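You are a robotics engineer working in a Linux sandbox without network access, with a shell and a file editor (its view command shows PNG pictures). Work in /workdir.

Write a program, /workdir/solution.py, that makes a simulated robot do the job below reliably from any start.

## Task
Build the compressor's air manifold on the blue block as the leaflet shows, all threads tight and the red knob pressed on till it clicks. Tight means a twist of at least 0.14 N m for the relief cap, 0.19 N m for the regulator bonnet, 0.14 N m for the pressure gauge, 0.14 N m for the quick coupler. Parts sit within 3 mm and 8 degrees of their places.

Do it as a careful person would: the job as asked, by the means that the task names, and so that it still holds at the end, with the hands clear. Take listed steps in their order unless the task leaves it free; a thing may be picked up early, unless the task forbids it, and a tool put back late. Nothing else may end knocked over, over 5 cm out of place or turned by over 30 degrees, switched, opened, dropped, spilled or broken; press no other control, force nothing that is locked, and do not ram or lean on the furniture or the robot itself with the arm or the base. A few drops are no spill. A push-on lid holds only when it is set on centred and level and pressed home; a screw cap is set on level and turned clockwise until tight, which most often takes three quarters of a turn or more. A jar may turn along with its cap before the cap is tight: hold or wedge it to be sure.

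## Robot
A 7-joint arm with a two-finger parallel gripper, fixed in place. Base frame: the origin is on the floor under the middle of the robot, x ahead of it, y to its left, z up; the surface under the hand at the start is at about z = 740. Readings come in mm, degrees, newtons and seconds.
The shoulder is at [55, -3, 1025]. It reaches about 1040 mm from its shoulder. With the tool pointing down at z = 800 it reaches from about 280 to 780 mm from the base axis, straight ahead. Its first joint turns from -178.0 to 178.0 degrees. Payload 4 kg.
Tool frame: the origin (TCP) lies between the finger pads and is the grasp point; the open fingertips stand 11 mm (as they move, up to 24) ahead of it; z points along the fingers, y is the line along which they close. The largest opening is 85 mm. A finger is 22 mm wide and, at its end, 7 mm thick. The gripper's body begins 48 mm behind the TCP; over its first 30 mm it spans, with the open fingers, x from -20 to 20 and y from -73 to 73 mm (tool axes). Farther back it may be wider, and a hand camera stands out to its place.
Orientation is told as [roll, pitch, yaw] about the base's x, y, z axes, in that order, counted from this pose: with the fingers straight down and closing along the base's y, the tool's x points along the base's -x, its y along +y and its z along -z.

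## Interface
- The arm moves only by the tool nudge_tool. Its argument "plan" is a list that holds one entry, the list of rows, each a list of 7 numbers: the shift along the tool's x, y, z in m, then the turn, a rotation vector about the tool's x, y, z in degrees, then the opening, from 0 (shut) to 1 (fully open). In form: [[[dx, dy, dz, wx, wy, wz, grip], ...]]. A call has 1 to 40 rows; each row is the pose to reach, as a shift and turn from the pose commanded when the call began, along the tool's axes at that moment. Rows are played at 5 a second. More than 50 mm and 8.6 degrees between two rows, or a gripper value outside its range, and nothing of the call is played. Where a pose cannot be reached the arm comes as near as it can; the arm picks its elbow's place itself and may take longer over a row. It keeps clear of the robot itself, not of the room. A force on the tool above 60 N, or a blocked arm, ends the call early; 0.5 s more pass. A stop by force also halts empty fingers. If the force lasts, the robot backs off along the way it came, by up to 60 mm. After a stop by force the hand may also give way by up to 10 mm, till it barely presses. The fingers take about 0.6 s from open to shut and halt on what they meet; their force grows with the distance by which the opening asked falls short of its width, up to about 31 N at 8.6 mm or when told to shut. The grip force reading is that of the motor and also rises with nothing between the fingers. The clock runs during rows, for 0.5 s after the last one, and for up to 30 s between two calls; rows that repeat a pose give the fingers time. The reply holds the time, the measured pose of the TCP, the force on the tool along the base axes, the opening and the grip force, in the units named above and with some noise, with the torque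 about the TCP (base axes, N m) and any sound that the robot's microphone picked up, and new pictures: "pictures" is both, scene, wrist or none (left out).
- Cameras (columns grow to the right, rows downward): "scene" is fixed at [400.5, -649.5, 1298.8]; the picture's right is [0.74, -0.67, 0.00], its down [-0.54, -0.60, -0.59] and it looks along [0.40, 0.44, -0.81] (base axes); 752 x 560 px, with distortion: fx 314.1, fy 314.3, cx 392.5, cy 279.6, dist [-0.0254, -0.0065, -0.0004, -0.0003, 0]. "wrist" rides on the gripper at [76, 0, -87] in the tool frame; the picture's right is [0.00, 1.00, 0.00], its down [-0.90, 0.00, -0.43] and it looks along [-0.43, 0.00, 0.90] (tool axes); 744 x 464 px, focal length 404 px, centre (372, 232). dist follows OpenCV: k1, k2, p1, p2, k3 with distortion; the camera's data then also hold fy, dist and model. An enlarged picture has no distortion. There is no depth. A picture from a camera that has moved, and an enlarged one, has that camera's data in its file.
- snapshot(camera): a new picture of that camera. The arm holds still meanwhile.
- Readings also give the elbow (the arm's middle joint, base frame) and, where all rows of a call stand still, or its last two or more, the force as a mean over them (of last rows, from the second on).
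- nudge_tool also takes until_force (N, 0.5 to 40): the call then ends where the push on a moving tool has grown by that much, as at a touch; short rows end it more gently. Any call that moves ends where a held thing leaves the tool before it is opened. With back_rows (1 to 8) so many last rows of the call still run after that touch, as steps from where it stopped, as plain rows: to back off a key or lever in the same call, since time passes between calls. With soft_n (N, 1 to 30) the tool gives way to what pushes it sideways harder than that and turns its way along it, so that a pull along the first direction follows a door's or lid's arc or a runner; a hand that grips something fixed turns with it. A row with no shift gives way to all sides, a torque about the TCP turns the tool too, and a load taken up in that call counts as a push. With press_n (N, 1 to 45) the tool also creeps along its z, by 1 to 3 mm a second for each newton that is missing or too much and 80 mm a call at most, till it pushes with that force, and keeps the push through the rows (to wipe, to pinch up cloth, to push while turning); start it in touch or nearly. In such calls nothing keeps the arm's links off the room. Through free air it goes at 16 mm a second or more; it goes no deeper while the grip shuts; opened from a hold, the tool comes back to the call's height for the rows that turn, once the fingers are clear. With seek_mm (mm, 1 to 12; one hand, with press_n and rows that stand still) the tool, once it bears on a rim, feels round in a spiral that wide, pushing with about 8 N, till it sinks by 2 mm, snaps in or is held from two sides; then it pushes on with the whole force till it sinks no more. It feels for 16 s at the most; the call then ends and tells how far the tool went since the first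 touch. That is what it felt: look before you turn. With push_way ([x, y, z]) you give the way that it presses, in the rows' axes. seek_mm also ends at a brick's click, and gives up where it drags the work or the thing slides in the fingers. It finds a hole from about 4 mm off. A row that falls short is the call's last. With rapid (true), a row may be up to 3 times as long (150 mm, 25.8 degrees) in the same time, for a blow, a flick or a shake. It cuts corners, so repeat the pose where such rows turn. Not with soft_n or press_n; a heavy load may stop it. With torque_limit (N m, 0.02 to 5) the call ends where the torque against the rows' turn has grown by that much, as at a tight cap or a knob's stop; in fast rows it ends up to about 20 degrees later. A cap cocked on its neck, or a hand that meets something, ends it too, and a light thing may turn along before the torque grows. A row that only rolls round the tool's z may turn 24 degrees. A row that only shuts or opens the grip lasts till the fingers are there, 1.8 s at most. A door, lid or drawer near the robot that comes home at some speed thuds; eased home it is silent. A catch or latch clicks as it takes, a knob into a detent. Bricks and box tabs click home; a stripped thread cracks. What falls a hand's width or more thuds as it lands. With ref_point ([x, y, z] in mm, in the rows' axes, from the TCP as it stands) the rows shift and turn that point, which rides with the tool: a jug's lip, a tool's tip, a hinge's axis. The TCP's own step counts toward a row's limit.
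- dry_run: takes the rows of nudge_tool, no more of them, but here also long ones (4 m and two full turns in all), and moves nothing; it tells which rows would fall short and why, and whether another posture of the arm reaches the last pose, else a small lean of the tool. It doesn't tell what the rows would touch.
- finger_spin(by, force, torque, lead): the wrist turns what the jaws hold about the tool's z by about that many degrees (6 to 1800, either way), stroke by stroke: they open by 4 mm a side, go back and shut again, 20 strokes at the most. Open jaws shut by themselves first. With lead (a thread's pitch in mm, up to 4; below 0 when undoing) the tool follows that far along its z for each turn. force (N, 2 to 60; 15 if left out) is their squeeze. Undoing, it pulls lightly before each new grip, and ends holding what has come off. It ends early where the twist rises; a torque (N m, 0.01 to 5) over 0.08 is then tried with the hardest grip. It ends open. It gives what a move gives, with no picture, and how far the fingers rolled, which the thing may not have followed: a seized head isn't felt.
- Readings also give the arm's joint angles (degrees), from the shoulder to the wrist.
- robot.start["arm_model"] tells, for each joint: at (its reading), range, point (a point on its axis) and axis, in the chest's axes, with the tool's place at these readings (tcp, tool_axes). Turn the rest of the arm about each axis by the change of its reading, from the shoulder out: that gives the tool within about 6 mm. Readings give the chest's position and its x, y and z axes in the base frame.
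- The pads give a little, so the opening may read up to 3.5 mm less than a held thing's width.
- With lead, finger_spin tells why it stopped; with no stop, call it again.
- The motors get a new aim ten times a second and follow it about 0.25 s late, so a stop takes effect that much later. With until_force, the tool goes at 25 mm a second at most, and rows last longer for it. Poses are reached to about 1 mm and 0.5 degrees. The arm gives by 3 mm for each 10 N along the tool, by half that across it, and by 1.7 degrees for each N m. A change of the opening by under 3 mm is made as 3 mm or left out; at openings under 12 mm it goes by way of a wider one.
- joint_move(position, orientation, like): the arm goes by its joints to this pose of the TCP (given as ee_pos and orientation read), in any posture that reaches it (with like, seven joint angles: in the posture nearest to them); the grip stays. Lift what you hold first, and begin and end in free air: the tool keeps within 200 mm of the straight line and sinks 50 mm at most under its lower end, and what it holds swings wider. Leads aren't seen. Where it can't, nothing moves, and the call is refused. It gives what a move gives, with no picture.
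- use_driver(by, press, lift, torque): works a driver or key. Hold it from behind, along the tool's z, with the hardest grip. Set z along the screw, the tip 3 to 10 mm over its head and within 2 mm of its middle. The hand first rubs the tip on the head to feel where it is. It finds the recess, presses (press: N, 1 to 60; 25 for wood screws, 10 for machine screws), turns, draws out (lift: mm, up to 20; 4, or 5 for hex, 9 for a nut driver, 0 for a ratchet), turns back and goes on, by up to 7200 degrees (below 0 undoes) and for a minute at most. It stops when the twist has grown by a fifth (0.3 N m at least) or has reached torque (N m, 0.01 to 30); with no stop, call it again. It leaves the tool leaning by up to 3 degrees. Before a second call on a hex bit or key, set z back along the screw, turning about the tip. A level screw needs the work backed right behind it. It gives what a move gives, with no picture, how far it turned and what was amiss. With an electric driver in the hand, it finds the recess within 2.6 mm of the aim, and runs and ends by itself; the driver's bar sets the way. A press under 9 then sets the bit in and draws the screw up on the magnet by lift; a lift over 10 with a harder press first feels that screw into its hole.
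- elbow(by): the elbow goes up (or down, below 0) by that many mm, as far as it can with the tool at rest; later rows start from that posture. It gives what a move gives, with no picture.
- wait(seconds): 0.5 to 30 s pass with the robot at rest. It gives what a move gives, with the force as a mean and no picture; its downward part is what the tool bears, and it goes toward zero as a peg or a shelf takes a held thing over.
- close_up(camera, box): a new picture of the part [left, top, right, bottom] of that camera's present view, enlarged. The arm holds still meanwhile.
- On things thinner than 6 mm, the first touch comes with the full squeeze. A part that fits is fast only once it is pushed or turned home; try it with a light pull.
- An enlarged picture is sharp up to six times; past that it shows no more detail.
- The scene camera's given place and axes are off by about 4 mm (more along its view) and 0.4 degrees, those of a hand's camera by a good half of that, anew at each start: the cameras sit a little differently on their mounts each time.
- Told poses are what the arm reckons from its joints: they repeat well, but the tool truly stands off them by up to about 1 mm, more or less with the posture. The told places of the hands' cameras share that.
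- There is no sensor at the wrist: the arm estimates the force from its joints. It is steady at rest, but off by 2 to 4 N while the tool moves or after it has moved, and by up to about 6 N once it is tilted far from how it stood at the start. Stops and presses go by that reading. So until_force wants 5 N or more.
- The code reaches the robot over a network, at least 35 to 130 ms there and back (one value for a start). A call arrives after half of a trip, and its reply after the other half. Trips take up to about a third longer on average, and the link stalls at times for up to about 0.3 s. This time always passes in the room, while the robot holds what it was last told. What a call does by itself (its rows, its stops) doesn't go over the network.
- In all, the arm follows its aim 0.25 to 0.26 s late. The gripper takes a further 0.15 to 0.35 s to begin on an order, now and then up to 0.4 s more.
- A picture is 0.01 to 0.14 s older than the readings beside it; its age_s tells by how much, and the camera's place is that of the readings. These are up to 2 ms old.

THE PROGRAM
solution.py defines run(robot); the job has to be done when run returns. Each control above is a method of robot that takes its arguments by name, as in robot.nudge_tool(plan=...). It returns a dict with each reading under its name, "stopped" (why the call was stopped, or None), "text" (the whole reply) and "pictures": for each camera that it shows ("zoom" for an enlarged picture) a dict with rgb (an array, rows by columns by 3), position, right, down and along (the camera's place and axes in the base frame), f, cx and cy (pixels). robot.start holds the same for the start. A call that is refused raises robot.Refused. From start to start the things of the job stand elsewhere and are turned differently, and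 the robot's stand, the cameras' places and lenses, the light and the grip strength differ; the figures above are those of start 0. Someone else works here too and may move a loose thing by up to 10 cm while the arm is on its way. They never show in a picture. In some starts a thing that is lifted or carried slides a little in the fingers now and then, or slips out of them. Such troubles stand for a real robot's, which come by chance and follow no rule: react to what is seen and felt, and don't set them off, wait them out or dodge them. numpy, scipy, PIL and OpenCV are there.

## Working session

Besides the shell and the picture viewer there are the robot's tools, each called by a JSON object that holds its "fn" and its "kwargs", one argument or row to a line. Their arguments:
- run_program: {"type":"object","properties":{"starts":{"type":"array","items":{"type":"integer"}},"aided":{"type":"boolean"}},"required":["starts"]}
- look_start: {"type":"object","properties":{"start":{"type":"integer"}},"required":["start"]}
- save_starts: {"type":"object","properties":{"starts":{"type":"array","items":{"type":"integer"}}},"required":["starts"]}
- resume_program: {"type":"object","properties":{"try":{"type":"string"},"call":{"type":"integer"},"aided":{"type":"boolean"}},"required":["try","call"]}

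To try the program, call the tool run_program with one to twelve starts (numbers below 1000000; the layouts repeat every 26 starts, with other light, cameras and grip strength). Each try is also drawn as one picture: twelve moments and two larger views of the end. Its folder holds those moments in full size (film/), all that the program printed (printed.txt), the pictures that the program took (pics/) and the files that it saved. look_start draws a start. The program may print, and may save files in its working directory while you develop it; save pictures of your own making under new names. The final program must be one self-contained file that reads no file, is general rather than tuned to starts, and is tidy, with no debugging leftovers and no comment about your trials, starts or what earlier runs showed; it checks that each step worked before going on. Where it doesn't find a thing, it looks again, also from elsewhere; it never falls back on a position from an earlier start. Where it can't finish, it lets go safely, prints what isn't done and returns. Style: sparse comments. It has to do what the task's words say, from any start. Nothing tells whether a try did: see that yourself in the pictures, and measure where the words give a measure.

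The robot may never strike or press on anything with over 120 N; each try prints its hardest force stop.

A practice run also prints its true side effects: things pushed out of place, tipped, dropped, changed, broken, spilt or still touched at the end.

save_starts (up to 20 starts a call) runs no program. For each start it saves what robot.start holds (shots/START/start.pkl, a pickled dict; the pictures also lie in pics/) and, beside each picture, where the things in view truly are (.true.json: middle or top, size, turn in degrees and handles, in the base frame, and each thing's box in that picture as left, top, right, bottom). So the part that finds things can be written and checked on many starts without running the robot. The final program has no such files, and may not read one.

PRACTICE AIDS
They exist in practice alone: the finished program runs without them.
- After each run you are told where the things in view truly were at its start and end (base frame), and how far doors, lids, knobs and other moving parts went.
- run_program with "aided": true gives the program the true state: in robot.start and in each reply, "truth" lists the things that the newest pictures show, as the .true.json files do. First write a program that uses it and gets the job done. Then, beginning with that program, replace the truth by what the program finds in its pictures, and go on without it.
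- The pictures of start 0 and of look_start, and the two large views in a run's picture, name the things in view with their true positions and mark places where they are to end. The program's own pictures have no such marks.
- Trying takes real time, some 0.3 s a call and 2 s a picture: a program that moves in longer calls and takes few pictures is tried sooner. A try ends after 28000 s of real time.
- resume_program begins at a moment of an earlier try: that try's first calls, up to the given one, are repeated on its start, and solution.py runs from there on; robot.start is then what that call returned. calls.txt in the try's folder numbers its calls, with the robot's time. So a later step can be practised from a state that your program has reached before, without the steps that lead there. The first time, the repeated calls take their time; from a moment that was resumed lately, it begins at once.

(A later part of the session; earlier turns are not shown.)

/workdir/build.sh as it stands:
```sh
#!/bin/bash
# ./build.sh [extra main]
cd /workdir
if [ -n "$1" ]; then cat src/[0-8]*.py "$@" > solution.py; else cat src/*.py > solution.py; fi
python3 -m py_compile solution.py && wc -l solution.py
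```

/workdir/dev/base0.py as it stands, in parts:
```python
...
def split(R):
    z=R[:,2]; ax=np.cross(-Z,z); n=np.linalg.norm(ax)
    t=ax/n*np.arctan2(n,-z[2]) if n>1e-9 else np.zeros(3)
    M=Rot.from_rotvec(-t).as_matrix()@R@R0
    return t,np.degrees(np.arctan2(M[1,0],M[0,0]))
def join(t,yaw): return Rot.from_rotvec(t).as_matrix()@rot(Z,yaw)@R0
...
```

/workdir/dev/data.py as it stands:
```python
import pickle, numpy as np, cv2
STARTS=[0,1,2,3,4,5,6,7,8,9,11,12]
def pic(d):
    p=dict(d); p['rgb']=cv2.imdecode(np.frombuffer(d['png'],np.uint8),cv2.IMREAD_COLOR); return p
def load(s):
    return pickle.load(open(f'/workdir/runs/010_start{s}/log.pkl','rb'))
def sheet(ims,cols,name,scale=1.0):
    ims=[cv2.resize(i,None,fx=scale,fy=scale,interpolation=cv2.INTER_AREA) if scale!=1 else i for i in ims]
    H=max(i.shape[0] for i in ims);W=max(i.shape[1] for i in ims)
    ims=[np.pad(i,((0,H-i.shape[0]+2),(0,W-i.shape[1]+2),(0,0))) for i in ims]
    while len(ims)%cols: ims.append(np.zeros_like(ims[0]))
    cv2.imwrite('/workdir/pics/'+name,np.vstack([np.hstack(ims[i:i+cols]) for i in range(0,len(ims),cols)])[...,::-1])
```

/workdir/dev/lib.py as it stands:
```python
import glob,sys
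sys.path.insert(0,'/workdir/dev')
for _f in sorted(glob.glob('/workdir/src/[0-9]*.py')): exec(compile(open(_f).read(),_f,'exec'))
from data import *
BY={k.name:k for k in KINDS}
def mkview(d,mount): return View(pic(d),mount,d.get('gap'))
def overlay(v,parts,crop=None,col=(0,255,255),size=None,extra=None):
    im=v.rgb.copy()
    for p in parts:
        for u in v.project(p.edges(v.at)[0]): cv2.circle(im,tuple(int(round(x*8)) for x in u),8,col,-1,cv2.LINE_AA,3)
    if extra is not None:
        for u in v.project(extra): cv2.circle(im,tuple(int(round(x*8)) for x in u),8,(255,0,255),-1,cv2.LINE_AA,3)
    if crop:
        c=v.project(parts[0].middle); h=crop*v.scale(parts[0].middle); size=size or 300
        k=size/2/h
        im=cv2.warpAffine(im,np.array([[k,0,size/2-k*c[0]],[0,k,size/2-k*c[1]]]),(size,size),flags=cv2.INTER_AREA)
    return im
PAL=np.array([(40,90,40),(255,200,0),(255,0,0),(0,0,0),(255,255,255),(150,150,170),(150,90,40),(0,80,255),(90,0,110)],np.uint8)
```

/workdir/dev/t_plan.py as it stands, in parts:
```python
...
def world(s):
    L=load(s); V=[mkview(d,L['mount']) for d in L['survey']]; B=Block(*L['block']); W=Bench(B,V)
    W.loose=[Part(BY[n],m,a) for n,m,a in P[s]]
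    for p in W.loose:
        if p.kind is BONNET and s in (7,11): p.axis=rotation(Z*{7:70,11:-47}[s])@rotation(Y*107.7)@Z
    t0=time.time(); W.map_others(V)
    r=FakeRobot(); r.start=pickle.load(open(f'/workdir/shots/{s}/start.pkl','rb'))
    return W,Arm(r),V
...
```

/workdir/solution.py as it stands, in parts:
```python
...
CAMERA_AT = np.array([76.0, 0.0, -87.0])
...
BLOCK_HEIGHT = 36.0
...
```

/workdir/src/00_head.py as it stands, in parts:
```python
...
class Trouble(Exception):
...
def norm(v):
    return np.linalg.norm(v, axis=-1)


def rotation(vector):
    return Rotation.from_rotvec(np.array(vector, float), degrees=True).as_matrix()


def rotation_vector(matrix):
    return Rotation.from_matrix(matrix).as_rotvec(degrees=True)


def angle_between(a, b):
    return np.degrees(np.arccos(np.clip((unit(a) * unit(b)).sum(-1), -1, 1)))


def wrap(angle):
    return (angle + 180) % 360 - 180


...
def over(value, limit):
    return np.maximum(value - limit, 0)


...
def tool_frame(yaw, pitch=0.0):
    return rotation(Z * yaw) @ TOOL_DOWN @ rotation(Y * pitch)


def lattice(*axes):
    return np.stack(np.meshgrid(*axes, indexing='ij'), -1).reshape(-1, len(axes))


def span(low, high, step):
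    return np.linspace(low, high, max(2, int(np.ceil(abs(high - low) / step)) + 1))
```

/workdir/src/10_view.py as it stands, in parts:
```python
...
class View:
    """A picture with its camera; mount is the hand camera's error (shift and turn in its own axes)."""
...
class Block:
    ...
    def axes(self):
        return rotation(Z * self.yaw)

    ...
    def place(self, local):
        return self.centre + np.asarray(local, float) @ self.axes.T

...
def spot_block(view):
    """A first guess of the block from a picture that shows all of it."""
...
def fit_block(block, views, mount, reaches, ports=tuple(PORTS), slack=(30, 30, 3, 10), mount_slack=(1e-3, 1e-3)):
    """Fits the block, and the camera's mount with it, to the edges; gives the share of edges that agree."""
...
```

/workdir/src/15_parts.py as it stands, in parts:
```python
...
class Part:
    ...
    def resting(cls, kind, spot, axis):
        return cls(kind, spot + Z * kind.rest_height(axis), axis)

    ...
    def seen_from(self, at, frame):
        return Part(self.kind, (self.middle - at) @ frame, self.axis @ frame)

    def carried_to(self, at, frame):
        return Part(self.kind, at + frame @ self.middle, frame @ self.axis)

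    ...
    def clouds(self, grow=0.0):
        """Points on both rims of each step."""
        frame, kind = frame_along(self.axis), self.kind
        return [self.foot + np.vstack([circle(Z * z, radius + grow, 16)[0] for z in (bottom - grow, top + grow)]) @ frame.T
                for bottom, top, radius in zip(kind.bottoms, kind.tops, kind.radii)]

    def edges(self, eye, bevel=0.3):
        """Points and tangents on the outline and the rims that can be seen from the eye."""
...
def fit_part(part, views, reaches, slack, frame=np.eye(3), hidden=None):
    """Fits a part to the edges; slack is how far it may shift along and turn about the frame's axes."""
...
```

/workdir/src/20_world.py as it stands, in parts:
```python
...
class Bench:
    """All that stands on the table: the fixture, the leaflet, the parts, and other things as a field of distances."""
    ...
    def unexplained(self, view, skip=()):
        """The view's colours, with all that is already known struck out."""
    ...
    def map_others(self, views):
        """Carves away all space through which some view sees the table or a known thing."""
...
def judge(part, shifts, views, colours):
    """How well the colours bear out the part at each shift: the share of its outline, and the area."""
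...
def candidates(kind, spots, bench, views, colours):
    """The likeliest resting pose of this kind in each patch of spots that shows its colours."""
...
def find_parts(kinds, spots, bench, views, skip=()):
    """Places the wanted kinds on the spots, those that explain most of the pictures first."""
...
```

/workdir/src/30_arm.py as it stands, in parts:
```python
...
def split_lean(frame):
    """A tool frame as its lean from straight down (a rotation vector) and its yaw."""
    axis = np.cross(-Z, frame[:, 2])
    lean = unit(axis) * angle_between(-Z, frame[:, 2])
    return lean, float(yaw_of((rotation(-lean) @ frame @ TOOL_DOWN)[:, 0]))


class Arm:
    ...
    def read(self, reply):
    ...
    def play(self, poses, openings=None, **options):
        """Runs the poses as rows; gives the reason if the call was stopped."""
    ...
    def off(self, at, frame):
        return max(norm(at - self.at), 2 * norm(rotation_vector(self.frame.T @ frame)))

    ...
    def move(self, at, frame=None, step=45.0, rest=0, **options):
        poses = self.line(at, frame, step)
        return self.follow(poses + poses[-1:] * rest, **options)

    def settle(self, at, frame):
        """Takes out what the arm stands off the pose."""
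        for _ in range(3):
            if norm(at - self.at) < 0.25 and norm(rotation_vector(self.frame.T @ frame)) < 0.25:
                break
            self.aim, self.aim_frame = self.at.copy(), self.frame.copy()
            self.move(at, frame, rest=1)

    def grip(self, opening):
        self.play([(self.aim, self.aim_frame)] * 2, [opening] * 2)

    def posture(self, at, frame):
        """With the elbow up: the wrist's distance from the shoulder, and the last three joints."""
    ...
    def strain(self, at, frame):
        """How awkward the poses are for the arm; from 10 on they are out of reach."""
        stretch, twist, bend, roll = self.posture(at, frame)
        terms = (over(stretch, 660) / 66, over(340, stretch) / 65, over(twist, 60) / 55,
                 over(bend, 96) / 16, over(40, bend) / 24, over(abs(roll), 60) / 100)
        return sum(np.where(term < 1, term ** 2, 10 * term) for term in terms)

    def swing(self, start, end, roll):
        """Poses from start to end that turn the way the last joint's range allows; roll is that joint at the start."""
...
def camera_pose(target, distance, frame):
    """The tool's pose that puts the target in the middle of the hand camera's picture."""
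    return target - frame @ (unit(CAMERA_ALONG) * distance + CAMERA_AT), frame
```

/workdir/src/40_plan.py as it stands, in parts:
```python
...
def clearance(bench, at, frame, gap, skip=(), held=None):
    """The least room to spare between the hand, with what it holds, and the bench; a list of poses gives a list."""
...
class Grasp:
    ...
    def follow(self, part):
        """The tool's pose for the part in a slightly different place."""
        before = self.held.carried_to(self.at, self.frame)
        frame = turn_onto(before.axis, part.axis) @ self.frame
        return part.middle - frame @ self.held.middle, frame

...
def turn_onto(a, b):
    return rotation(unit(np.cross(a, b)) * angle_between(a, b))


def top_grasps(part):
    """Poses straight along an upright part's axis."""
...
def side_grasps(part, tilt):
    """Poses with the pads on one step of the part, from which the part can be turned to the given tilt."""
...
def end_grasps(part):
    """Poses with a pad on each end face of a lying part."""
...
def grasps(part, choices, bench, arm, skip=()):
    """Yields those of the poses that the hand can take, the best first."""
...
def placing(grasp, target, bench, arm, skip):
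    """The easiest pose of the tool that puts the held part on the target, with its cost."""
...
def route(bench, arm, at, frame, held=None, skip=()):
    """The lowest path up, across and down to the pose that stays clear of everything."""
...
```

```bash
cd /workdir && cat > src/50_bench_work.py <<'EOF'

# ---------------------------------------------------------------- looking and handling

class Worker:
    def __init__(self, robot):
        self.robot, self.arm = robot, Arm(robot)
        self.bench, self.mistakes = None, []

    def go(self, at, frame, held=None, skip=()):
        arm = self.arm
        for _ in range(2):
            if arm.follow(route(self.bench, arm, at, frame, held, skip)):
                raise Trouble('the arm met something on its way')
            if arm.off(at, frame) < 4:
                return
            self.lift_elbow(0)
        raise Trouble('a pose is out of reach')

    def lift_elbow(self, beyond=25):
        if abs(self.arm.joints[2]) > beyond:
            self.arm.read(self.robot.elbow(by=150))

    def survey_poses(self, block):
        side = 1 if (self.arm.at - block.centre) @ block.axes[:, 0] > 0 else -1
        stations = [(x, 100, 25) for x in (300, 100, -100, -300)] + [(x, -130, 31) for x in (-300, -100, 100, 300)]
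        return [camera_pose(block.place([x * side, y, -BLOCK_HEIGHT]), 390, tool_frame(block.yaw + 90, pitch))
                for x, y, pitch in stations]

    def fly(self, at, frame):
        arm = self.arm
        poses = arm.swing((arm.aim, arm.aim_frame), (at, frame), arm.joints[6])
        arm.follow(poses + poses[-1:])

    def survey(self):
        """Finds the block, the hand camera's error and all that stands round the block."""
        arm = self.arm
        arm.look()
        scene = View(self.robot.start['pictures']['scene'])
        block = spot_block(scene)
        block = fit_block(block, [scene], np.zeros(6), (10, 6, 4, 3), slack=(30, 30, 0.01, 10))[0]
        arm.move(arm.aim * [1, 1, 0] + Z * 1060)
        self.lift_elbow(10)
        views = []
        for pose in self.survey_poses(block):
            self.fly(*pose)
            views.append(arm.look())
        block = fit_block(block, views, np.zeros(6), (12, 8, 5, 3, 2), mount_slack=(2.5, 0.3))[0]
        side, close = np.sign((arm.at - block.centre) @ block.axes[:, 0]), []
        for x, yaw, pitch in ((70, 170, 10), (-70, 90, -5), (-70, 0, 25), (70, 10, -10)):
            target = block.place(X * x * side)
            self.fly(*camera_pose(target, 270, tool_frame(block.yaw + yaw, pitch)))
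            close.append(arm.look(target, 75))
        block, arm.mount, agree = fit_block(block, views + close, np.zeros(6), (5, 4, 3, 2, 1.5, 1, 0.7, 0.5), mount_slack=(2.5, 0.3))
        bench = self.bench = Bench(block, views)
        bench.loose = find_parts(KINDS + (COUPLER,), self.spots(), bench, views)
        bench.loose = [self.refine(part, views, part)[0] for part in bench.loose]
        bench.map_others(views)

    def spots(self):
        return self.bench.block.place(lattice(span(-420, 420, 3), span(-320, 260, 3), (0,)))

    def refine(self, part, views, own=None, reaches=(3, 2, 1.5, 1, 0.7)):
        """Fits a resting part to the edges."""
        turn = 8 if 30 < part.tilt < 150 else 0.01
        return fit_part(part, views, reaches, (3, 3, 0.05, 0.05, 0.05, turn),
                        hidden=lambda eye, points: self.bench.hidden(eye, points, [own]))

    def viewpoint(self, part, avoid=None):
        """A pose from which the hand camera sees all of the part from close by."""
        arm, bench = self.arm, self.bench
        options = [camera_pose(part.middle, distance, tool_frame(yaw, pitch))
                   for yaw in range(0, 360, 20) for pitch in (0, 12, 25, 37, 48) for distance in (220, 270, 330)]
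        ats, frames = (np.array(column) for column in zip(*options))
        eyes = ats + frames @ CAMERA_AT
        cost = arm.strain(ats, frames) + norm(eyes - part.middle) / 150 + abs(angle_between(eyes - part.middle, Z) - 22) / 25
        cost += angle_between(frames[..., 0] * [1, 1, 0], arm.frame[:, 0] * [1, 1, 0]) / 150
        if avoid is not None:
            cost += over(35, angle_between(eyes - part.middle, avoid - part.middle)) / 8
        outline = np.vstack(part.clouds(-1.0))
        for index in np.argsort(cost)[:40]:
            cost[index] += 6 * bench.hidden(eyes[index], outline, [part]).mean() - 100
        for index in np.argsort(cost):
            if clearance(bench, ats[index], frames[index], 85) > 12:
                return ats[index], frames[index]
        raise Trouble(f'no place to look at the {part.kind.name} from')

    def recognise(self, part, views):
        """The pose that the views bear out best near the part's, and how well."""
        bench = self.bench
        colours = [bench.unexplained(view, [part]) for view in views]
        spots = part.middle + lattice(span(-12, 12, 1.5), span(-12, 12, 1.5), (0,))
        found = sorted(candidates(part.kind, spots, bench, views, colours), key=lambda entry: -entry[0])
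        best, best_score = None, 0.0
        for _, _, guess in found[:5]:
            guess, agree = self.refine(guess, views, part)
            score = judge(guess, np.zeros((1, 3)), views, colours)[0][0] + agree + 0.08 * (guess.tilt < 10)
            if score > best_score:
                best, best_score = guess, score
        return best, best_score

    def replace(self, old, new):
        self.bench.loose = [part for part in self.bench.loose if part is not old] + ([new] if new is not None else [])

    def inspect(self, part):
        self.lift_elbow()
        self.go(*self.viewpoint(part))
        if self.arm.opening < 85:
            self.arm.grip(85)
        found, score = self.recognise(part, [self.arm.look(part.middle, part.reach + 22)])
        if score < 0.7:
            raise Trouble(f'the {part.kind.name} is not there')
        self.replace(part, found)
        return found

    def stages(self):
        """Free spots on the table between the robot and the block, the best first."""
        bench = self.bench
        local = lattice(span(-150, 150, 30), (130, 150, 170), (-BLOCK_HEIGHT,))
        spots = bench.block.place(local)
        room = np.min([norm((spots - part.middle) * [1, 1, 0]) - part.reach for part in bench.loose], 0)
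        return spots[np.argsort(over(150, room) + abs(local[:, 0]) / 5 + abs(local[:, 1] - 150) / 2)]

    def plan(self, part, choices, targets, most=np.inf):
        """The best grasp, target and pose of the tool at the target."""
        for count, grasp in enumerate(grasps(part, choices, self.bench, self.arm)):
            if count > 25 or grasp.cost > most:
                return None
            for target in targets:
                found = placing(grasp, target, self.bench, self.arm, [part])
                if found:
                    return grasp, target, *found[1:]

    def plan_staging(self, part):
        """A move that stands the part up in the open or, failing that, lays it down there."""
        kind, bench = part.kind, self.bench
        loose, bench.loose = bench.loose, [other for other in bench.loose if other is not part] or bench.racks
        spots = self.stages()[:3]
        bench.loose = loose
        standing = [Part.standing(kind, spot) for spot in spots]
        axis = rotation(Z * bench.block.yaw) @ rotation(Y * kind.lying_tilt) @ Z
        lying = [Part.resting(kind, spot, axis * [way, way, 1]) for spot in spots[:2] for way in (1, -1)]
        at_stage = norm((part.middle - spots[0]) * [1, 1, 0]) < 20 or part.tilt < 30
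        for choices, targets, most in ((side_grasps(part, 0), standing, np.inf if at_stage else 5.5),
                                       (side_grasps(part, kind.lying_tilt), lying, np.inf), (end_grasps(part), lying, np.inf)):
            plan = self.plan(part, choices, targets, most)
            if plan:
                return plan
        raise Trouble(f'no way to take the {kind.name}')

    def pick(self, part, grasp):
        """Takes the part and lifts it a little; gives its pose in the hand."""
        arm = self.arm
        self.go(grasp.at + Z * HOVER, grasp.frame)
        arm.settle(grasp.at + Z * HOVER, grasp.frame)
        seen, agree = self.refine(part, [arm.look(part.middle, part.reach + 10)], part, (2, 1.5, 1, 0.7, 0.5))
        at, frame = grasp.follow(seen)
        arm.play([(at + Z * HOVER, frame)] * 3, [grasp.opening] * 3)
        if arm.move(at + Z * 4, frame, step=6, until_force=8):
            raise Trouble('the fingers met something')
        arm.settle(at + Z * 4, frame)
        arm.move(at, frame, step=2, rest=1, until_force=8)
        held = seen.seen_from(arm.at, arm.frame)
        arm.grip(0)
        if abs(arm.gap - grasp.width + 1) > 3:
            raise Trouble(f'the grip on the {part.kind.name} is wrong')
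        self.replace(part, None)
        held = Part(part.kind, held.middle * [1, 0, 1], held.axis * [1, 0, 1] if abs(held.axis[1]) < 0.7 else Y * held.axis[1])
        arm.move(arm.aim + Z * 20, step=7, rest=1)
        return held

    def in_hand(self, held):
        arm = self.arm
        part = held.carried_to(arm.at, arm.frame)
        view = arm.look(part.middle, part.reach + 8)
        seen, agree = fit_part(part, [view], (2, 1.5, 1, 0.7, 0.5), (2, 0.3, 2, 0.3, 3, 0.3), arm.frame)
        return seen.seen_from(arm.at, arm.frame), agree

    def pose_for(self, held, target, frame):
        frame = turn_onto(frame @ held.axis, target.axis) @ frame
        return target.middle - frame @ held.middle, frame

    def release(self, opening):
        arm = self.arm
        arm.grip(opening)
        arm.move(arm.aim + Z * HOVER, step=9)

    def stage(self, part):
        arm = self.arm
        grasp, target, at, frame = self.plan_staging(part)
        held = self.pick(part, grasp)
        self.in_hand(held)
        at, frame = self.pose_for(held, target, frame)
        self.go(at + Z * 20, frame, held)
        self.in_hand(held)
        arm.move(at + Z * 4, step=6)
        arm.settle(at + Z * 4, frame)
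        arm.move(at - Z * 0.7, step=0.8, rest=1, until_force=5)
        self.bench.loose.append(target)
        self.release(grasp.opening)
        return target

EOF
cat > dev/trace.py <<'EOF'

import pickle, time, traceback
_T=dict(f=None,n=0,robot=None,truth={})
def log(*a):
    if _T['f'] is None: _T['f']=open('log.txt','w')
    with np.printoptions(precision=2,suppress=True,linewidth=200):
        print('%6.1f'%_T.get('t',0),*[round(float(x),2) if isinstance(x,(float,np.floating)) else x for x in a],file=_T['f'],flush=True)
def pack(v,**k):
    return dict(png=cv2.imencode('.jpg',v.rgb,[1,97,cv2.IMWRITE_JPEG_SAMPLING_FACTOR,cv2.IMWRITE_JPEG_SAMPLING_FACTOR_444])[1].tobytes(),position=v.told_at,right=v.told_axes[:,0],down=v.told_axes[:,1],along=v.told_axes[:,2],f=v.f,cx=v.cx,cy=v.cy,**k)
def keep(tag,**k):
    with open('keep.pkl','ab') as f: pickle.dump(dict(tag=tag,t=_T.get('t',0),**k),f)
def pp(p): return (p.kind.name,p.middle,p.axis)
class Spy:
    def __init__(self,robot): self._r=robot; self.start=robot.start; self.Refused=robot.Refused; self.calls=0
    def __getattr__(self,n):
        f=getattr(self._r,n)
        def g(**k):
            r=f(**k); self.calls+=1; _T['t']=r.get('t',_T.get('t',0)); _T['call']=self.calls
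            if r.get('truth') is not None: _T['truth']=r['truth']
            lines=[l for l in r['text'].split('\n') if any(w in l for w in ('sound','short','heard','click','thud'))]
            if r.get('stopped') or lines: log('   !',n,self.calls,str(r.get('stopped'))[:90],' / '.join(lines)[:160])
            return r
        return g
def true_of(part):
    c=[t for t in _T['truth'] if t['name']==part.kind.name]
    if not c: return 'no truth'
    t=min(c,key=lambda t:norm(t['centre']-part.middle))
    return 'true-belief %s tilt %s/%.0f'%((np.array(t['centre'])-part.middle).round(1),t['tilt'],part.tilt)
_look=Arm.look
def look(self,*a,**k):
    v=_look(self,*a,**k); _T['view']=v; return v
Arm.look=look
def wrap_method(cls,name,after):
    f=getattr(cls,name)
    def g(self,*a,**k):
        r=f(self,*a,**k); after(self,r,*a,**k); return r
    setattr(cls,name,g)
def _inspect(self,r,part):
    if r is not None: log('inspect',r.kind.name,true_of(r),'moved',r.middle-part.middle)
wrap_method(Worker,'inspect',_inspect)
def _rec(self,r,part,views):
    log('  recognise',part.kind.name,r[1]); keep('recognise',views=[pack(v,gap=self.arm.gap) for v in views],mount=self.arm.mount,part=pp(part),found=r[0] and pp(r[0]),truth=_T['truth'],block=(self.bench.block.centre,self.bench.block.yaw))
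wrap_method(Worker,'recognise',_rec)
def _inhand(self,r,held,*a,**k):
    arm=self.arm
    log('  in_hand',r[0].middle-held.middle,'turn',angle_between(r[0].axis,held.axis),'agree',r[1],'gap',arm.gap,true_of(held.carried_to(arm.at,arm.frame)))
    keep('in_hand',view=pack(_T['view'],gap=arm.gap),mount=arm.mount,held=pp(held),seen=pp(r[0]),at=arm.at,frame=arm.frame,truth=_T['truth'])
wrap_method(Worker,'in_hand',_inhand)
def _pick(self,r,part,g):
    log('pick',part.kind.name,'cost',g.cost,'lean',angle_between(g.frame[:,2],-Z),'slant',angle_between(g.held.axis,-Z),'w',g.width,'gap',self.arm.gap,'J',self.arm.joints.round(),'call',_T['call'])
wrap_method(Worker,'pick',_pick)
def _survey(self,r):
    log('survey',self.bench.block.centre,self.bench.block.yaw,self.arm.mount,len(self.bench.loose))
wrap_method(Worker,'survey',_survey)
EOF
cat > dev/exp1.py <<'EOF'

STEPS=[(POPPET,'relief',14,2),(SMALL_SPRING,'relief',34,18),(CAP,'relief',46,4),(PIN,'regulator',4,-14),(PISTON,'regulator',20,4),(LARGE_SPRING,'regulator',46,30),(BONNET,'regulator',66,4),(KNOB,'regulator',80,60),(GAUGE,'gauge',0,-5),(COUPLER,'inner',0,-5),(COUPLER,'outer',0,-5)]
def turn_rows(arm,deg):
    n=int(np.ceil(abs(deg)/20)); return [(arm.aim,arm.aim_frame@rotation(Z*deg*k/n)) for k in range(1,n+1)]
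def run(robot):
    w=Worker(Spy(robot)); arm=w.arm
    w.survey(); bench=w.bench; top=bench.block.centre[2]
    for kind,port,mouth,seat in STEPS:
      try:
        log('=====',kind.name)
        part=[p for p in bench.loose if p.kind is kind][0]
        target=Part.standing(kind,bench.block.port(port)+Z*seat)
        for k in range(5):
            part=w.inspect(part)
            fitted,bench.fitted=bench.fitted,[f for f in bench.fitted if norm((f.middle-target.middle)[:2])>10]
            plan=w.plan(part,top_grasps(part),[target]) if part.tilt<10 else None
            bench.fitted=fitted
            if plan: break
            part=w.stage(part)
        grasp,target,at,frame=plan
        held=w.pick(part,grasp); w.in_hand(held)
        at,frame=w.pose_for(held,target,frame)
        up=mouth-seat
        w.go(at+Z*(up+18),frame,held); arm.settle(at+Z*(up+18),frame); w.in_hand(held)
        arm.move(at+Z*(up+3),step=6,until_force=6); arm.settle(at+Z*(up+3),frame)
        foot=lambda:(held.carried_to(arm.at,arm.frame).foot-bench.block.port(port))
        lim=min(10,clearance(bench,at,frame,grasp.opening,bench.fitted))
        st=arm.move(at-Z*lim,step=1.0,rest=2,until_force=6)
        log('lower',foot(),st,arm.force,'lim',lim)
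        if st:
            for k in range(4):
                arm.move(arm.aim-Z*1.5,rest=2); log('  push',foot(),arm.force)
        w.in_hand(held)
        if kind in (CAP,BONNET,GAUGE,COUPLER):
            fitted,bench.fitted=bench.fitted,[f for f in bench.fitted if norm((f.middle-target.middle)[:2])>10]
            yaws=split_lean(arm.aim_frame)[1]+np.arange(-180,181,10.)
            fr=np.array([tool_frame(y) for y in yaws]); ats=np.tile(arm.aim-Z*5,(len(yaws),1))
            ok=(clearance(bench,ats,fr,grasp.width+8)>1)&(abs(arm.posture(ats,fr)[3])<150)
            log('yaw ok',''.join('#' if o else '.' for o in ok)); bench.fitted=fitted
            a=b=18
            while a>0 and ok[a-1] and b-a<12: a-=1
            while b<36 and ok[b+1] and b-a<12: b+=1
            ahead=(18-a)*10; total=0
            for k in range(30):
                f0=arm.frame
                st=arm.play(turn_rows(arm,ahead),torque_limit=0.12,press_n=12) if ahead else None
                total+=rotation_vector(f0.T@arm.frame)[2]
                log('  turn',round(total),foot(),arm.force,arm.torque,st)
                if st and total>100: break
                arm.grip(grasp.width+8)
                back=wrap(split_lean(arm.aim_frame)[1]-yaws[b]); back=back if back<0 else back-360
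                arm.play([(p,f) for p,f in turn_rows(arm,back)]); arm.grip(0); ahead=(b-a)*10
            for k in range(6):
                f0=arm.frame; arm.play(turn_rows(arm,2.)*3); log('  twist',rotation_vector(f0.T@arm.frame)[2],arm.torque)
                if abs(arm.torque[2])>0.4: break
        if kind is KNOB:
            st=arm.play([(arm.aim,arm.aim_frame)]*15,press_n=28); log('press',foot(),arm.force,arm.reply['text'][-200:])
        done=held.carried_to(arm.at,arm.frame); bench.fitted.append(done)
        w.release(grasp.opening); arm.grip(85); arm.look(done.middle,45); log('done',true_of(done),[(t['name'][-6:],t['foot_top_z'],t['tilt']) for t in _T['truth'] if norm((t['centre']-done.middle)[:2])<20])
      except Exception:
        log(traceback.format_exc()[-500:]); arm.grip(min(85,arm.gap+8)); arm.move(arm.aim+Z*60); break
EOF
./build.sh dev/trace.py dev/exp1.py
```

```text
1376 solution.py
```

{"fn": "run_program", "kwargs": {
  "starts": [0,1,5,12],
  "aided": true
}}

```text
start 0: the program ran to its end; ended at 95 s after 58 calls; force stops 0; side effects: none; picture: runs/011_start0/film.png
truly, at the start (base frame, mm): relief poppet middle [521.0, -45.0, 746.0], turned -92.0 degrees; small spring middle [719.0, 103.0, 776.0], turned -160.0 degrees; valve pin middle [861.0, 155.0, 755.0], turned -132.0 degrees; regulator piston middle [789.0, 153.0, 756.0], turned -33.0 degrees; large spring middle [725.0, 1.0, 780.0], turned 176.0 degrees; relief cap middle [591.0, 87.0, 753.0], turned -44.0 degrees; regulator bonnet middle [734.0, -137.0, 763.0], turned -162.0 degrees; regulator knob middle [654.0, -145.0, 752.0], turned 52.0 degrees; pressure gauge middle [596.0, -336.0, 760.0], turned 133.0 degrees; quick coupler middle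 [687.0, -451.0, 752.0], turned -28.0 degrees; quick coupler middle [537.0, -471.0, 752.0], turned 113.0 degrees
truly, at the end (base frame, mm): relief poppet middle [520.0, -61.0, 746.0], turned 88.0 degrees; small spring middle [719.0, 103.0, 776.0], turned -160.0 degrees; valve pin middle [861.0, 155.0, 755.0], turned -132.0 degrees; regulator piston middle [789.0, 153.0, 756.0], turned -33.0 degrees; large spring middle [725.0, 1.0, 780.0], turned 176.0 degrees; relief cap middle [591.0, 87.0, 753.0], turned -44.0 degrees; regulator bonnet middle [734.0, -137.0, 763.0], turned -162.0 degrees; regulator knob middle [654.0, -145.0, 752.0], turned 52.0 degrees; pressure gauge middle [596.0, -336.0, 760.0], turned 133.0 degrees; quick coupler middle [687.0, -451.0, 752.0], turned -28.0 degrees; quick coupler middle [537.0, -471.0, 752.0], turned 113.0 degrees

start 1: the program ran to its end; ended at 224 s after 157 calls; force stops 0; side effects: none; picture: runs/011_start1/film.png
truly, at the start (base frame, mm): relief poppet middle [335.0, -593.0, 753.0], turned 25.0 degrees; small spring middle [532.0, -473.0, 776.0], turned 136.0 degrees; valve pin middle [391.0, -547.0, 755.0], turned 103.0 degrees; regulator piston middle [259.0, -486.0, 756.0], turned -6.0 degrees; large spring middle [512.0, -523.0, 780.0], turned 136.0 degrees; relief cap middle [624.0, -336.0, 753.0], turned -179.0 degrees; regulator bonnet middle [32.0, -673.0, 763.0], turned 144.0 degrees; regulator knob middle [127.0, -758.0, 752.0], turned 13.0 degrees; pressure gauge middle [195.0, -584.0, 760.0], turned 30.0 degrees; quick coupler middle [243.0, -695.0, 753.0], turned -104.0 degrees; quick coupler middle [452.0, -609.0, 752.0], turned 1.0 degrees
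truly, at the end (base frame, mm): relief poppet middle [334.0, -309.0, 753.0], turned 32.0 degrees; small spring middle [532.0, -473.0, 776.0], turned 136.0 degrees; valve pin middle [391.0, -547.0, 755.0], turned 103.0 degrees; regulator piston middle [259.0, -486.0, 756.0], turned -6.0 degrees; large spring middle [512.0, -523.0, 780.0], turned 136.0 degrees; relief cap middle [624.0, -336.0, 753.0], turned -179.0 degrees; regulator bonnet middle [32.0, -673.0, 763.0], turned 144.0 degrees; regulator knob middle [127.0, -758.0, 752.0], turned 13.0 degrees; pressure gauge middle [195.0, -584.0, 760.0], turned 30.0 degrees; quick coupler middle [243.0, -695.0, 753.0], turned -104.0 degrees; quick coupler middle [452.0, -609.0, 752.0], turned 1.0 degrees

start 5: the program ran to its end; ended at 224 s after 158 calls; force stops 0; side effects: none; picture: runs/011_start5/film.png
truly, at the start (base frame, mm): relief poppet middle [672.0, 432.0, 753.0], turned 82.0 degrees; small spring middle [712.0, 277.0, 776.0], turned 176.0 degrees; valve pin middle [546.0, 111.0, 755.0], turned 108.0 degrees; regulator piston middle [555.0, 237.0, 756.0], turned 27.0 degrees; large spring middle [731.0, 194.0, 780.0], turned -177.0 degrees; relief cap middle [572.0, 393.0, 753.0], turned -88.0 degrees; regulator bonnet middle [666.0, -82.0, 763.0], turned 73.0 degrees; regulator knob middle [450.0, 72.0, 752.0], turned -79.0 degrees; pressure gauge middle [740.0, 38.0, 760.0], turned -104.0 degrees; quick coupler middle [541.0, -274.0, 752.0], turned 106.0 degrees; quick coupler middle [787.0, -224.0, 752.0], turned 81.0 degrees
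truly, at the end (base frame, mm): relief poppet middle [454.0, -82.0, 753.0], turned 127.0 degrees; small spring middle [712.0, 277.0, 776.0], turned 176.0 degrees; valve pin middle [546.0, 111.0, 755.0], turned 108.0 degrees; large spring middle [731.0, 194.0, 780.0], turned -177.0 degrees; relief cap middle [572.0, 393.0, 753.0], turned -88.0 degrees; regulator bonnet middle [666.0, -82.0, 763.0], turned 73.0 degrees; regulator knob middle [450.0, 72.0, 752.0], turned -79.0 degrees; pressure gauge middle [740.0, 38.0, 760.0], turned -104.0 degrees; quick coupler middle [541.0, -274.0, 752.0], turned 106.0 degrees; quick coupler middle [787.0, -224.0, 752.0], turned 81.0 degrees; long slat middle [525.0, -445.0, 751.0], turned -90.0 degrees; long slat middle [581.0, -445.0, 751.0], turned -90.0 degrees; long slat middle [637.0, -445.0, 751.0], turned -90.0 degrees; beech dowel middle [770.0, -370.0, 811.0], turned -180.0 degrees; long slat middle [693.0, -445.0, 751.0], turned -90.0 degrees

start 12: the program ran to its end; ended at 240 s after 162 calls; force stops 0; side effects: none; picture: runs/011_start12/film.png
truly, at the start (base frame, mm): relief poppet middle [795.0, 115.0, 746.0], turned 95.0 degrees; small spring middle [727.0, 216.0, 776.0], turned -170.0 degrees; valve pin middle [542.0, -26.0, 755.0], turned -101.0 degrees; regulator piston middle [661.0, 5.0, 756.0], turned -116.0 degrees; large spring middle [725.0, 70.0, 780.0], turned 180.0 degrees; relief cap middle [429.0, 235.0, 753.0], turned 169.0 degrees; regulator bonnet middle [745.0, -73.0, 763.0], turned -152.0 degrees; regulator knob middle [460.0, -138.0, 752.0], turned -75.0 degrees; pressure gauge middle [671.0, -196.0, 760.0], turned 54.0 degrees; quick coupler middle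 [811.0, -326.0, 752.0], turned 165.0 degrees; quick coupler middle [635.0, -334.0, 752.0], turned 102.0 degrees; long slat middle [525.0, -545.0, 751.0], turned -90.0 degrees; long slat middle [581.0, -545.0, 751.0], turned -90.0 degrees
truly, at the end (base frame, mm): relief poppet middle [454.0, 87.0, 753.0], turned -86.0 degrees; small spring middle [727.0, 216.0, 776.0], turned -170.0 degrees; valve pin middle [542.0, -26.0, 755.0], turned -101.0 degrees; regulator piston middle [661.0, 5.0, 756.0], turned -116.0 degrees; large spring middle [725.0, 70.0, 780.0], turned 180.0 degrees; relief cap middle [429.0, 235.0, 753.0], turned 169.0 degrees; regulator bonnet middle [745.0, -73.0, 763.0], turned -152.0 degrees; regulator knob middle [460.0, -138.0, 752.0], turned -75.0 degrees; pressure gauge middle [671.0, -196.0, 760.0], turned 54.0 degrees; quick coupler middle [811.0, -326.0, 752.0], turned 165.0 degrees; quick coupler middle [635.0, -334.0, 752.0], turned 102.0 degrees
```

```bash
cd /workdir && for s in 0 1 12; do echo "#### $s"; head -32 runs/011_start$s/log.txt | cut -c1-220; done; wc -l src/*.py
```

```text
#### 0
  33.3 survey [ 603.87 -131.64  777.12] 90.1 [ 2.37  0.76  1.67 -0.25  0.01  0.05] 11
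  33.3 ===== relief poppet
  60.1   recognise relief poppet 1.8
  60.1 inspect relief poppet true-belief [ 1.6 -0.7 -1.3] tilt 90/90 moved [-0.48  0.29 -0.  ]
  76.2    ! nudge_tool 43 stopped in row 3: the held thing left the tool; the commanded pose is now the measured one 
  76.2 pick relief poppet cost 2.27 lean 0.0 slant 90.0 w 12.3 gap 0.0 J [-26.  46. -32. 101.  34.  44. -26.] call 43
  76.2   in_hand [ 0. -0.  0.] turn 0.0 agree 0.0 gap 0.0 true-belief [  1.1 -13.6 -16.3] tilt 90/90
  79.7   in_hand [-0. -0.  0.] turn 0.0 agree 0.0 gap 0.0 true-belief [ 66.4  71.2 -22.1] tilt 90/90
  92.8   recognise relief poppet 0.0
  92.8 Traceback (most recent call last):
  File "solution.py", line 1329, in run
    part=w.inspect(part)
  File "solution.py", line 1297, in g
    r=f(self,*a,**k); after(self,r,*a,**k); return r
  File "solution.py", line 1171, in inspect
    raise Trouble(f'the {part.kind.name} is not there')
<run_path>.Trouble: the relief poppet is not there

#### 1
  33.4 survey [ 335.15 -521.51  777.03] 45.03 [ 0.26 -0.58 -0.11 -0.06 -0.11 -0.16] 11
  33.4 ===== relief poppet
  59.1   recognise relief poppet 1.84
  59.1 inspect relief poppet true-belief [-0.7 -0.1 -1. ] tilt 0/0 moved [-0.62 -0.4  -0.  ]
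  77.5 pick relief poppet cost 2.54 lean 0.0 slant 0.0 w 12.3 gap 12.3 J [-76.  65. -29.  52.  28.  69.   6.] call 40
  77.5   in_hand [-0.35 -0.07 -0.28] turn 0.29 agree 0.82 gap 12.3 true-belief [-0.6  0.4 -1.3] tilt 0/0
  81.0   in_hand [-0.21 -0.05 -0.12] turn 0.06 agree 0.72 gap 12.3 true-belief [-0.7  0.3 -1.3] tilt 0/0
  95.1   recognise relief poppet 1.86
  95.1 inspect relief poppet true-belief [-0.6 -0.  -1. ] tilt 0/0 moved [0.6  0.39 0.  ]
 114.3 pick relief poppet cost 2.45 lean 0.0 slant 0.0 w 12.3 gap 12.3 J [-54.  36.  -8. 112.  10.  32.  -8.] call 67
 114.3   in_hand [-0.42 -0.1  -0.34] turn 0.31 agree 0.93 gap 12.3 true-belief [-0.7  0.6 -0.5] tilt 0/0
 115.4   in_hand [-0.56 -0.08 -0.35] turn 0.16 agree 0.84 gap 12.3 true-belief [-0.6  0.5 -0.2] tilt 0/0
 128.0   recognise relief poppet 1.85
 128.0 inspect relief poppet true-belief [-0.5  0.7 -1. ] tilt 0/0 moved [0.45 0.66 0.  ]
 146.9 pick relief poppet cost 2.62 lean 0.0 slant 0.0 w 12.3 gap 12.0 J [-56.  37. -10. 112.  11.  32.  -8.] call 93
 146.9   in_hand [-0.38 -0.06 -0.27] turn 0.11 agree 0.77 gap 12.0 true-belief [-1.1  0.5 -0.5] tilt 0/0
 148.1   in_hand [-0.21 -0.08 -0.19] turn 0.33 agree 0.89 gap 12.0 true-belief [-0.   0.5 -0.1] tilt 0/0
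 160.3   recognise relief poppet 1.84
 160.3 inspect relief poppet true-belief [-1.2 -0.  -1. ] tilt 0/0 moved [0.17 0.41 0.  ]
 179.3 pick relief poppet cost 2.61 lean 0.0 slant 0.0 w 12.3 gap 12.3 J [-56.  37. -11. 112.  12.  32.  -4.] call 119
 179.3   in_hand [-0.69 -0.06 -0.46] turn 0.02 agree 0.84 gap 12.3 true-belief [-0.7  0.1 -0.3] tilt 1/0
 180.4   in_hand [-0.73 -0.06 -0.49] turn 0.32 agree 0.88 gap 12.3 true-belief [-0.5  0.9  0.1] tilt 1/0
 193.2   recognise relief poppet 1.88
 193.2 inspect relief poppet true-belief [-0.3 -0.3 -1. ] tilt 0/0 moved [0.31 0.65 0.  ]
 211.6 pick relief poppet cost 2.62 lean 0.0 slant 0.0 w 12.3 gap 12.3 J [-55.  37.  -9. 111.  11.  33.  -9.] call 145
 211.6   in_hand [-0.26 -0.05 -0.22] turn 0.04 agree 0.74 gap 12.3 true-belief [-0.2  0.2 -0.7] tilt 1/0
 212.7   in_hand [-0.15 -0.04 -0.14] turn 0.1 agree 0.76 gap 12.3 true-belief [-0.2  1.  -0.4] tilt 1/0
 221.8 Traceback (most recent call last):
  File "solution.py", line 1335, in run
    grasp,target,at,frame=plan
    ^^^^^^^^^^^^^^^^^^^^^
TypeError: cannot unpack non-iterable NoneType object
#### 12
  34.9 survey [604.35 -32.91 777.27] 90.01 [-1.06  0.67 -0.16 -0.35 -0.04  0.09] 11
  34.9 ===== relief poppet
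  62.1   recognise relief poppet 1.86
  62.1 inspect relief poppet true-belief [ 1.2 -0.4 -1.4] tilt 90/90 moved [-0.51  0.2   0.  ]
  79.8 pick relief poppet cost 4.43 lean 15.0 slant 105.0 w 12.3 gap 12.0 J [ -1.  67. -31.  49.  36.  56. -21.] call 43
  79.8   in_hand [-0.08  0.03 -0.21] turn 0.17 agree 0.68 gap 12.0 true-belief [ 1.   0.3 -1. ] tilt 90/90
  86.4   in_hand [ 0.32 -0.06 -0.01] turn 0.03 agree 0.7 gap 12.0 true-belief [-0.7  0.8 -0.8] tilt 90/90
 102.1   recognise relief poppet 1.79
 102.1 inspect relief poppet true-belief [-0.1  0.4 -1.4] tilt 90/90 moved [-0.25  0.5   0.  ]
 124.3 pick relief poppet cost 9.07 lean 52.5 slant 37.5 w 12.3 gap 12.4 J [  71.   71.   54.   91.   -7.   66. -116.] call 72
 124.3   in_hand [0.84 0.05 0.43] turn 0.02 agree 0.71 gap 12.4 true-belief [-0.2 -1.5 -0.4] tilt 89/90
 128.0   in_hand [ 0.09  0.03 -0.06] turn 0.08 agree 0.75 gap 12.4 true-belief [-0.9  1.3 -1.7] tilt 1/0
 141.4   recognise relief poppet 1.92
 141.4 inspect relief poppet true-belief [ 0.5 -0.2 -1.3] tilt 0/0 moved [-0.85  0.1   0.  ]
 161.0 pick relief poppet cost 2.54 lean 0.0 slant 0.0 w 12.3 gap 12.4 J [ 20.  35.  11. 115. -13.  31. -59.] call 98
 161.0   in_hand [-0.79  0.03 -0.49] turn 0.02 agree 0.76 gap 12.4 true-belief [-0.4 -0.2 -0.7] tilt 0/0
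 162.3   in_hand [-0.74  0.06 -0.52] turn 0.08 agree 0.77 gap 12.4 true-belief [-0.7  0.1 -0.2] tilt 0/0
 175.4   recognise relief poppet 1.85
 175.4 inspect relief poppet true-belief [ 0.4  0.3 -1.3] tilt 0/0 moved [-0.7  -0.34  0.  ]
 194.3 pick relief poppet cost 2.66 lean 0.0 slant 0.0 w 12.3 gap 12.4 J [ 17.  35.   7. 114.  -8.  31. -44.] call 124
 194.3   in_hand [-0.7  -0.01 -0.49] turn 0.14 agree 0.7 gap 12.4 true-belief [-0.5  0.2 -0.9] tilt 0/0
 196.2   in_hand [-0.4  -0.   -0.25] turn 0.02 agree 0.71 gap 12.4 true-belief [-0.2 -0.6 -0.3] tilt 0/0
 209.3   recognise relief poppet 1.88
 209.3 inspect relief poppet true-belief [ 0.3  0.3 -1.3] tilt 0/0 moved [-0.67 -0.38  0.  ]
 227.2 pick relief poppet cost 2.67 lean 0.0 slant 0.0 w 12.3 gap 12.0 J [ 17.  35.   7. 115.  -6.  30. -39.] call 150
 227.2   in_hand [-0.5   0.   -0.32] turn 0.01 agree 0.65 gap 12.0 true-belief [ 0.2 -0.4  0.2] tilt 1/1
 228.3   in_hand [-1.01  0.04 -0.69] turn 0.1 agree 0.74 gap 12.0 true-belief [-0.2 -0.7 -0.2] tilt 1/1
 237.2 Traceback (most recent call last):
  File "solution.py", line 1335, in run
    grasp,target,at,frame=plan
    ^^^^^^^^^^^^^^^^^^^^^
TypeError: cannot unpack non-iterable NoneType object
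   97 src/00_head.py
   55 src/05_hand.py
  219 src/10_view.py
  141 src/15_parts.py
  250 src/20_world.py
  125 src/30_arm.py
  173 src/40_plan.py
  201 src/50_bench_work.py
 1261 total
```

```bash
cd /workdir && cat >> dev/lib.py <<'EOF'
def kept(run):
    out=[]
    with open(f'/workdir/runs/{run}/keep.pkl','rb') as f:
        while True:
            try: out.append(pickle.load(f))
            except EOFError: return out
def P_(t): return Part(BY[t[0]],t[1],t[2])
EOF
cat > dev/v_hand.py <<'EOF'
from lib import *
ims=[]
for a in sys.argv[1:]:
    run,_,sel=a.partition(':')
    K=[k for k in kept(run) if k['tag']=='in_hand']
    for k in eval('K[%s]'%sel if ':' in sel else '[K[i] for i in [%s]]'%sel) if sel else K:
        v=mkview(k['view'],k['mount']); p=P_(k['seen']).carried_to(k['at'],k['frame'])
        v.rgb=(255*(v.rgb/255)**.7).astype(np.uint8)
        im=overlay(v,[p],crop=p.reach+8,size=330); cv2.putText(im,'%s %.0f'%(run,k['t']),(4,14),0,.45,(255,255,0)); ims.append(im)
sheet(ims,5,'a.png')
EOF
cd dev; python3 v_hand.py 011_start1:0,1 011_start12:0,1,2,3,4,5 011_start0:0; sed -n 36,46p ../runs/011_start0/calls.txt | cut -c1-250
```

```text
36 68.0 s nudge_tool
37 69.8 s nudge_tool
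38 70.7 s nudge_tool
39 71.7 s nudge_tool
40 72.6 s nudge_tool
41 73.8 s nudge_tool
42 75.3 s nudge_tool
43 76.2 s nudge_tool
44 76.2 s close_up
45 79.7 s nudge_tool
46 79.7 s close_up
```

View /workdir/pics/a.png

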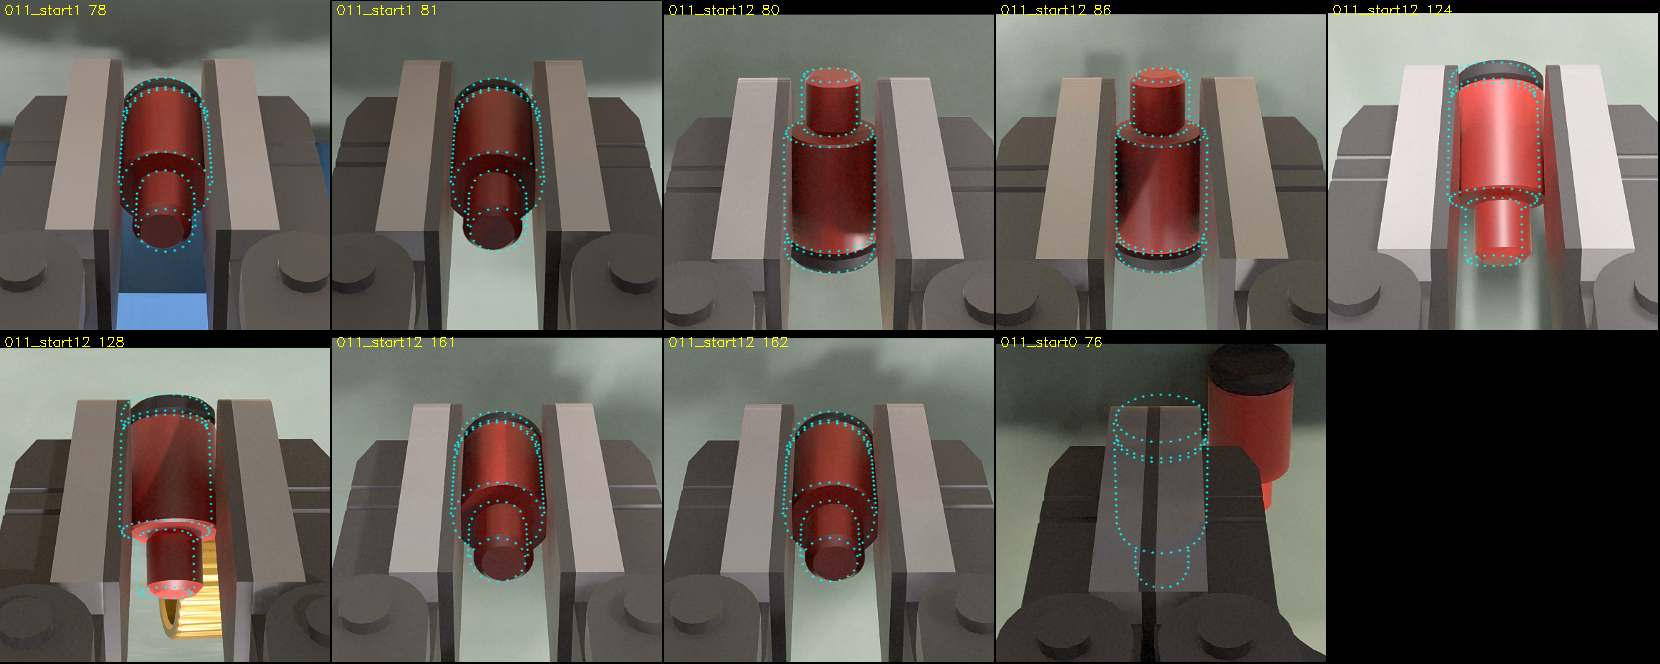

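```bash
cd /workdir/dev && cat > t_prof.py <<'EOF'
from t_plan import *
import cProfile,pstats
W,arm,V=world(12)
w=Worker.__new__(Worker); w.arm=arm; w.bench=W
K=[k for k in kept('011_start12') if k['tag']=='recognise'][0]
v=mkview(K['views'][0],K['mount']); p=[p for p in W.loose if p.kind is POPPET][0]
def f():
    for name,fn in (('view',lambda:w.viewpoint(p)),('rec',lambda:w.recognise(p,[v])),('stage',lambda:w.plan_staging(p)),('route',lambda:route(W,arm,*w.viewpoint(p))),
      ('find',lambda:find_parts(KINDS+(COUPLER,),w.spots(),W,V,W.loose))):
        t0=time.time(); fn(); print(name,round(time.time()-t0,2))
cProfile.run('f()','/tmp/prof'); pstats.Stats('/tmp/prof').sort_stats('tottime').print_stats(14)
EOF
python3 t_prof.py | cut -c1-150
```

```text
view 0.07
rec 0.16
stage 0.11
route 0.1
find 21.21
Thu Dec 24 18:00:15 2026    /tmp/prof

         8111564 function calls in 21.645 seconds

   Ordered by: internal time
   List reduced from 307 to 14 due to restriction <14>

   ncalls  tottime  percall  cumtime  percall filename:lineno(function)
     5228    8.454    0.002   19.724    0.004 /workdir/src/20_world.py:179(judge)
    21720    2.190    0.000    4.149    0.000 /workdir/src/15_parts.py:76(pierce)
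   305131    1.930    0.000    1.930    0.000 {method 'reduce' of 'numpy.ufunc' objects}
    85380    1.075    0.000    1.075    0.000 /workdir/src/10_view.py:35(project)
    21698    0.374    0.000    0.374    0.000 {dilate}
       11    0.311    0.028   20.899    1.900 /workdir/src/20_world.py:203(candidates)
   136180    0.302    0.000    0.302    0.000 {method 'astype' of 'numpy.ndarray' objects}
    43500    0.283    0.000    3.379    0.000 /workdir/src/00_head.py:78(frame_along)
```

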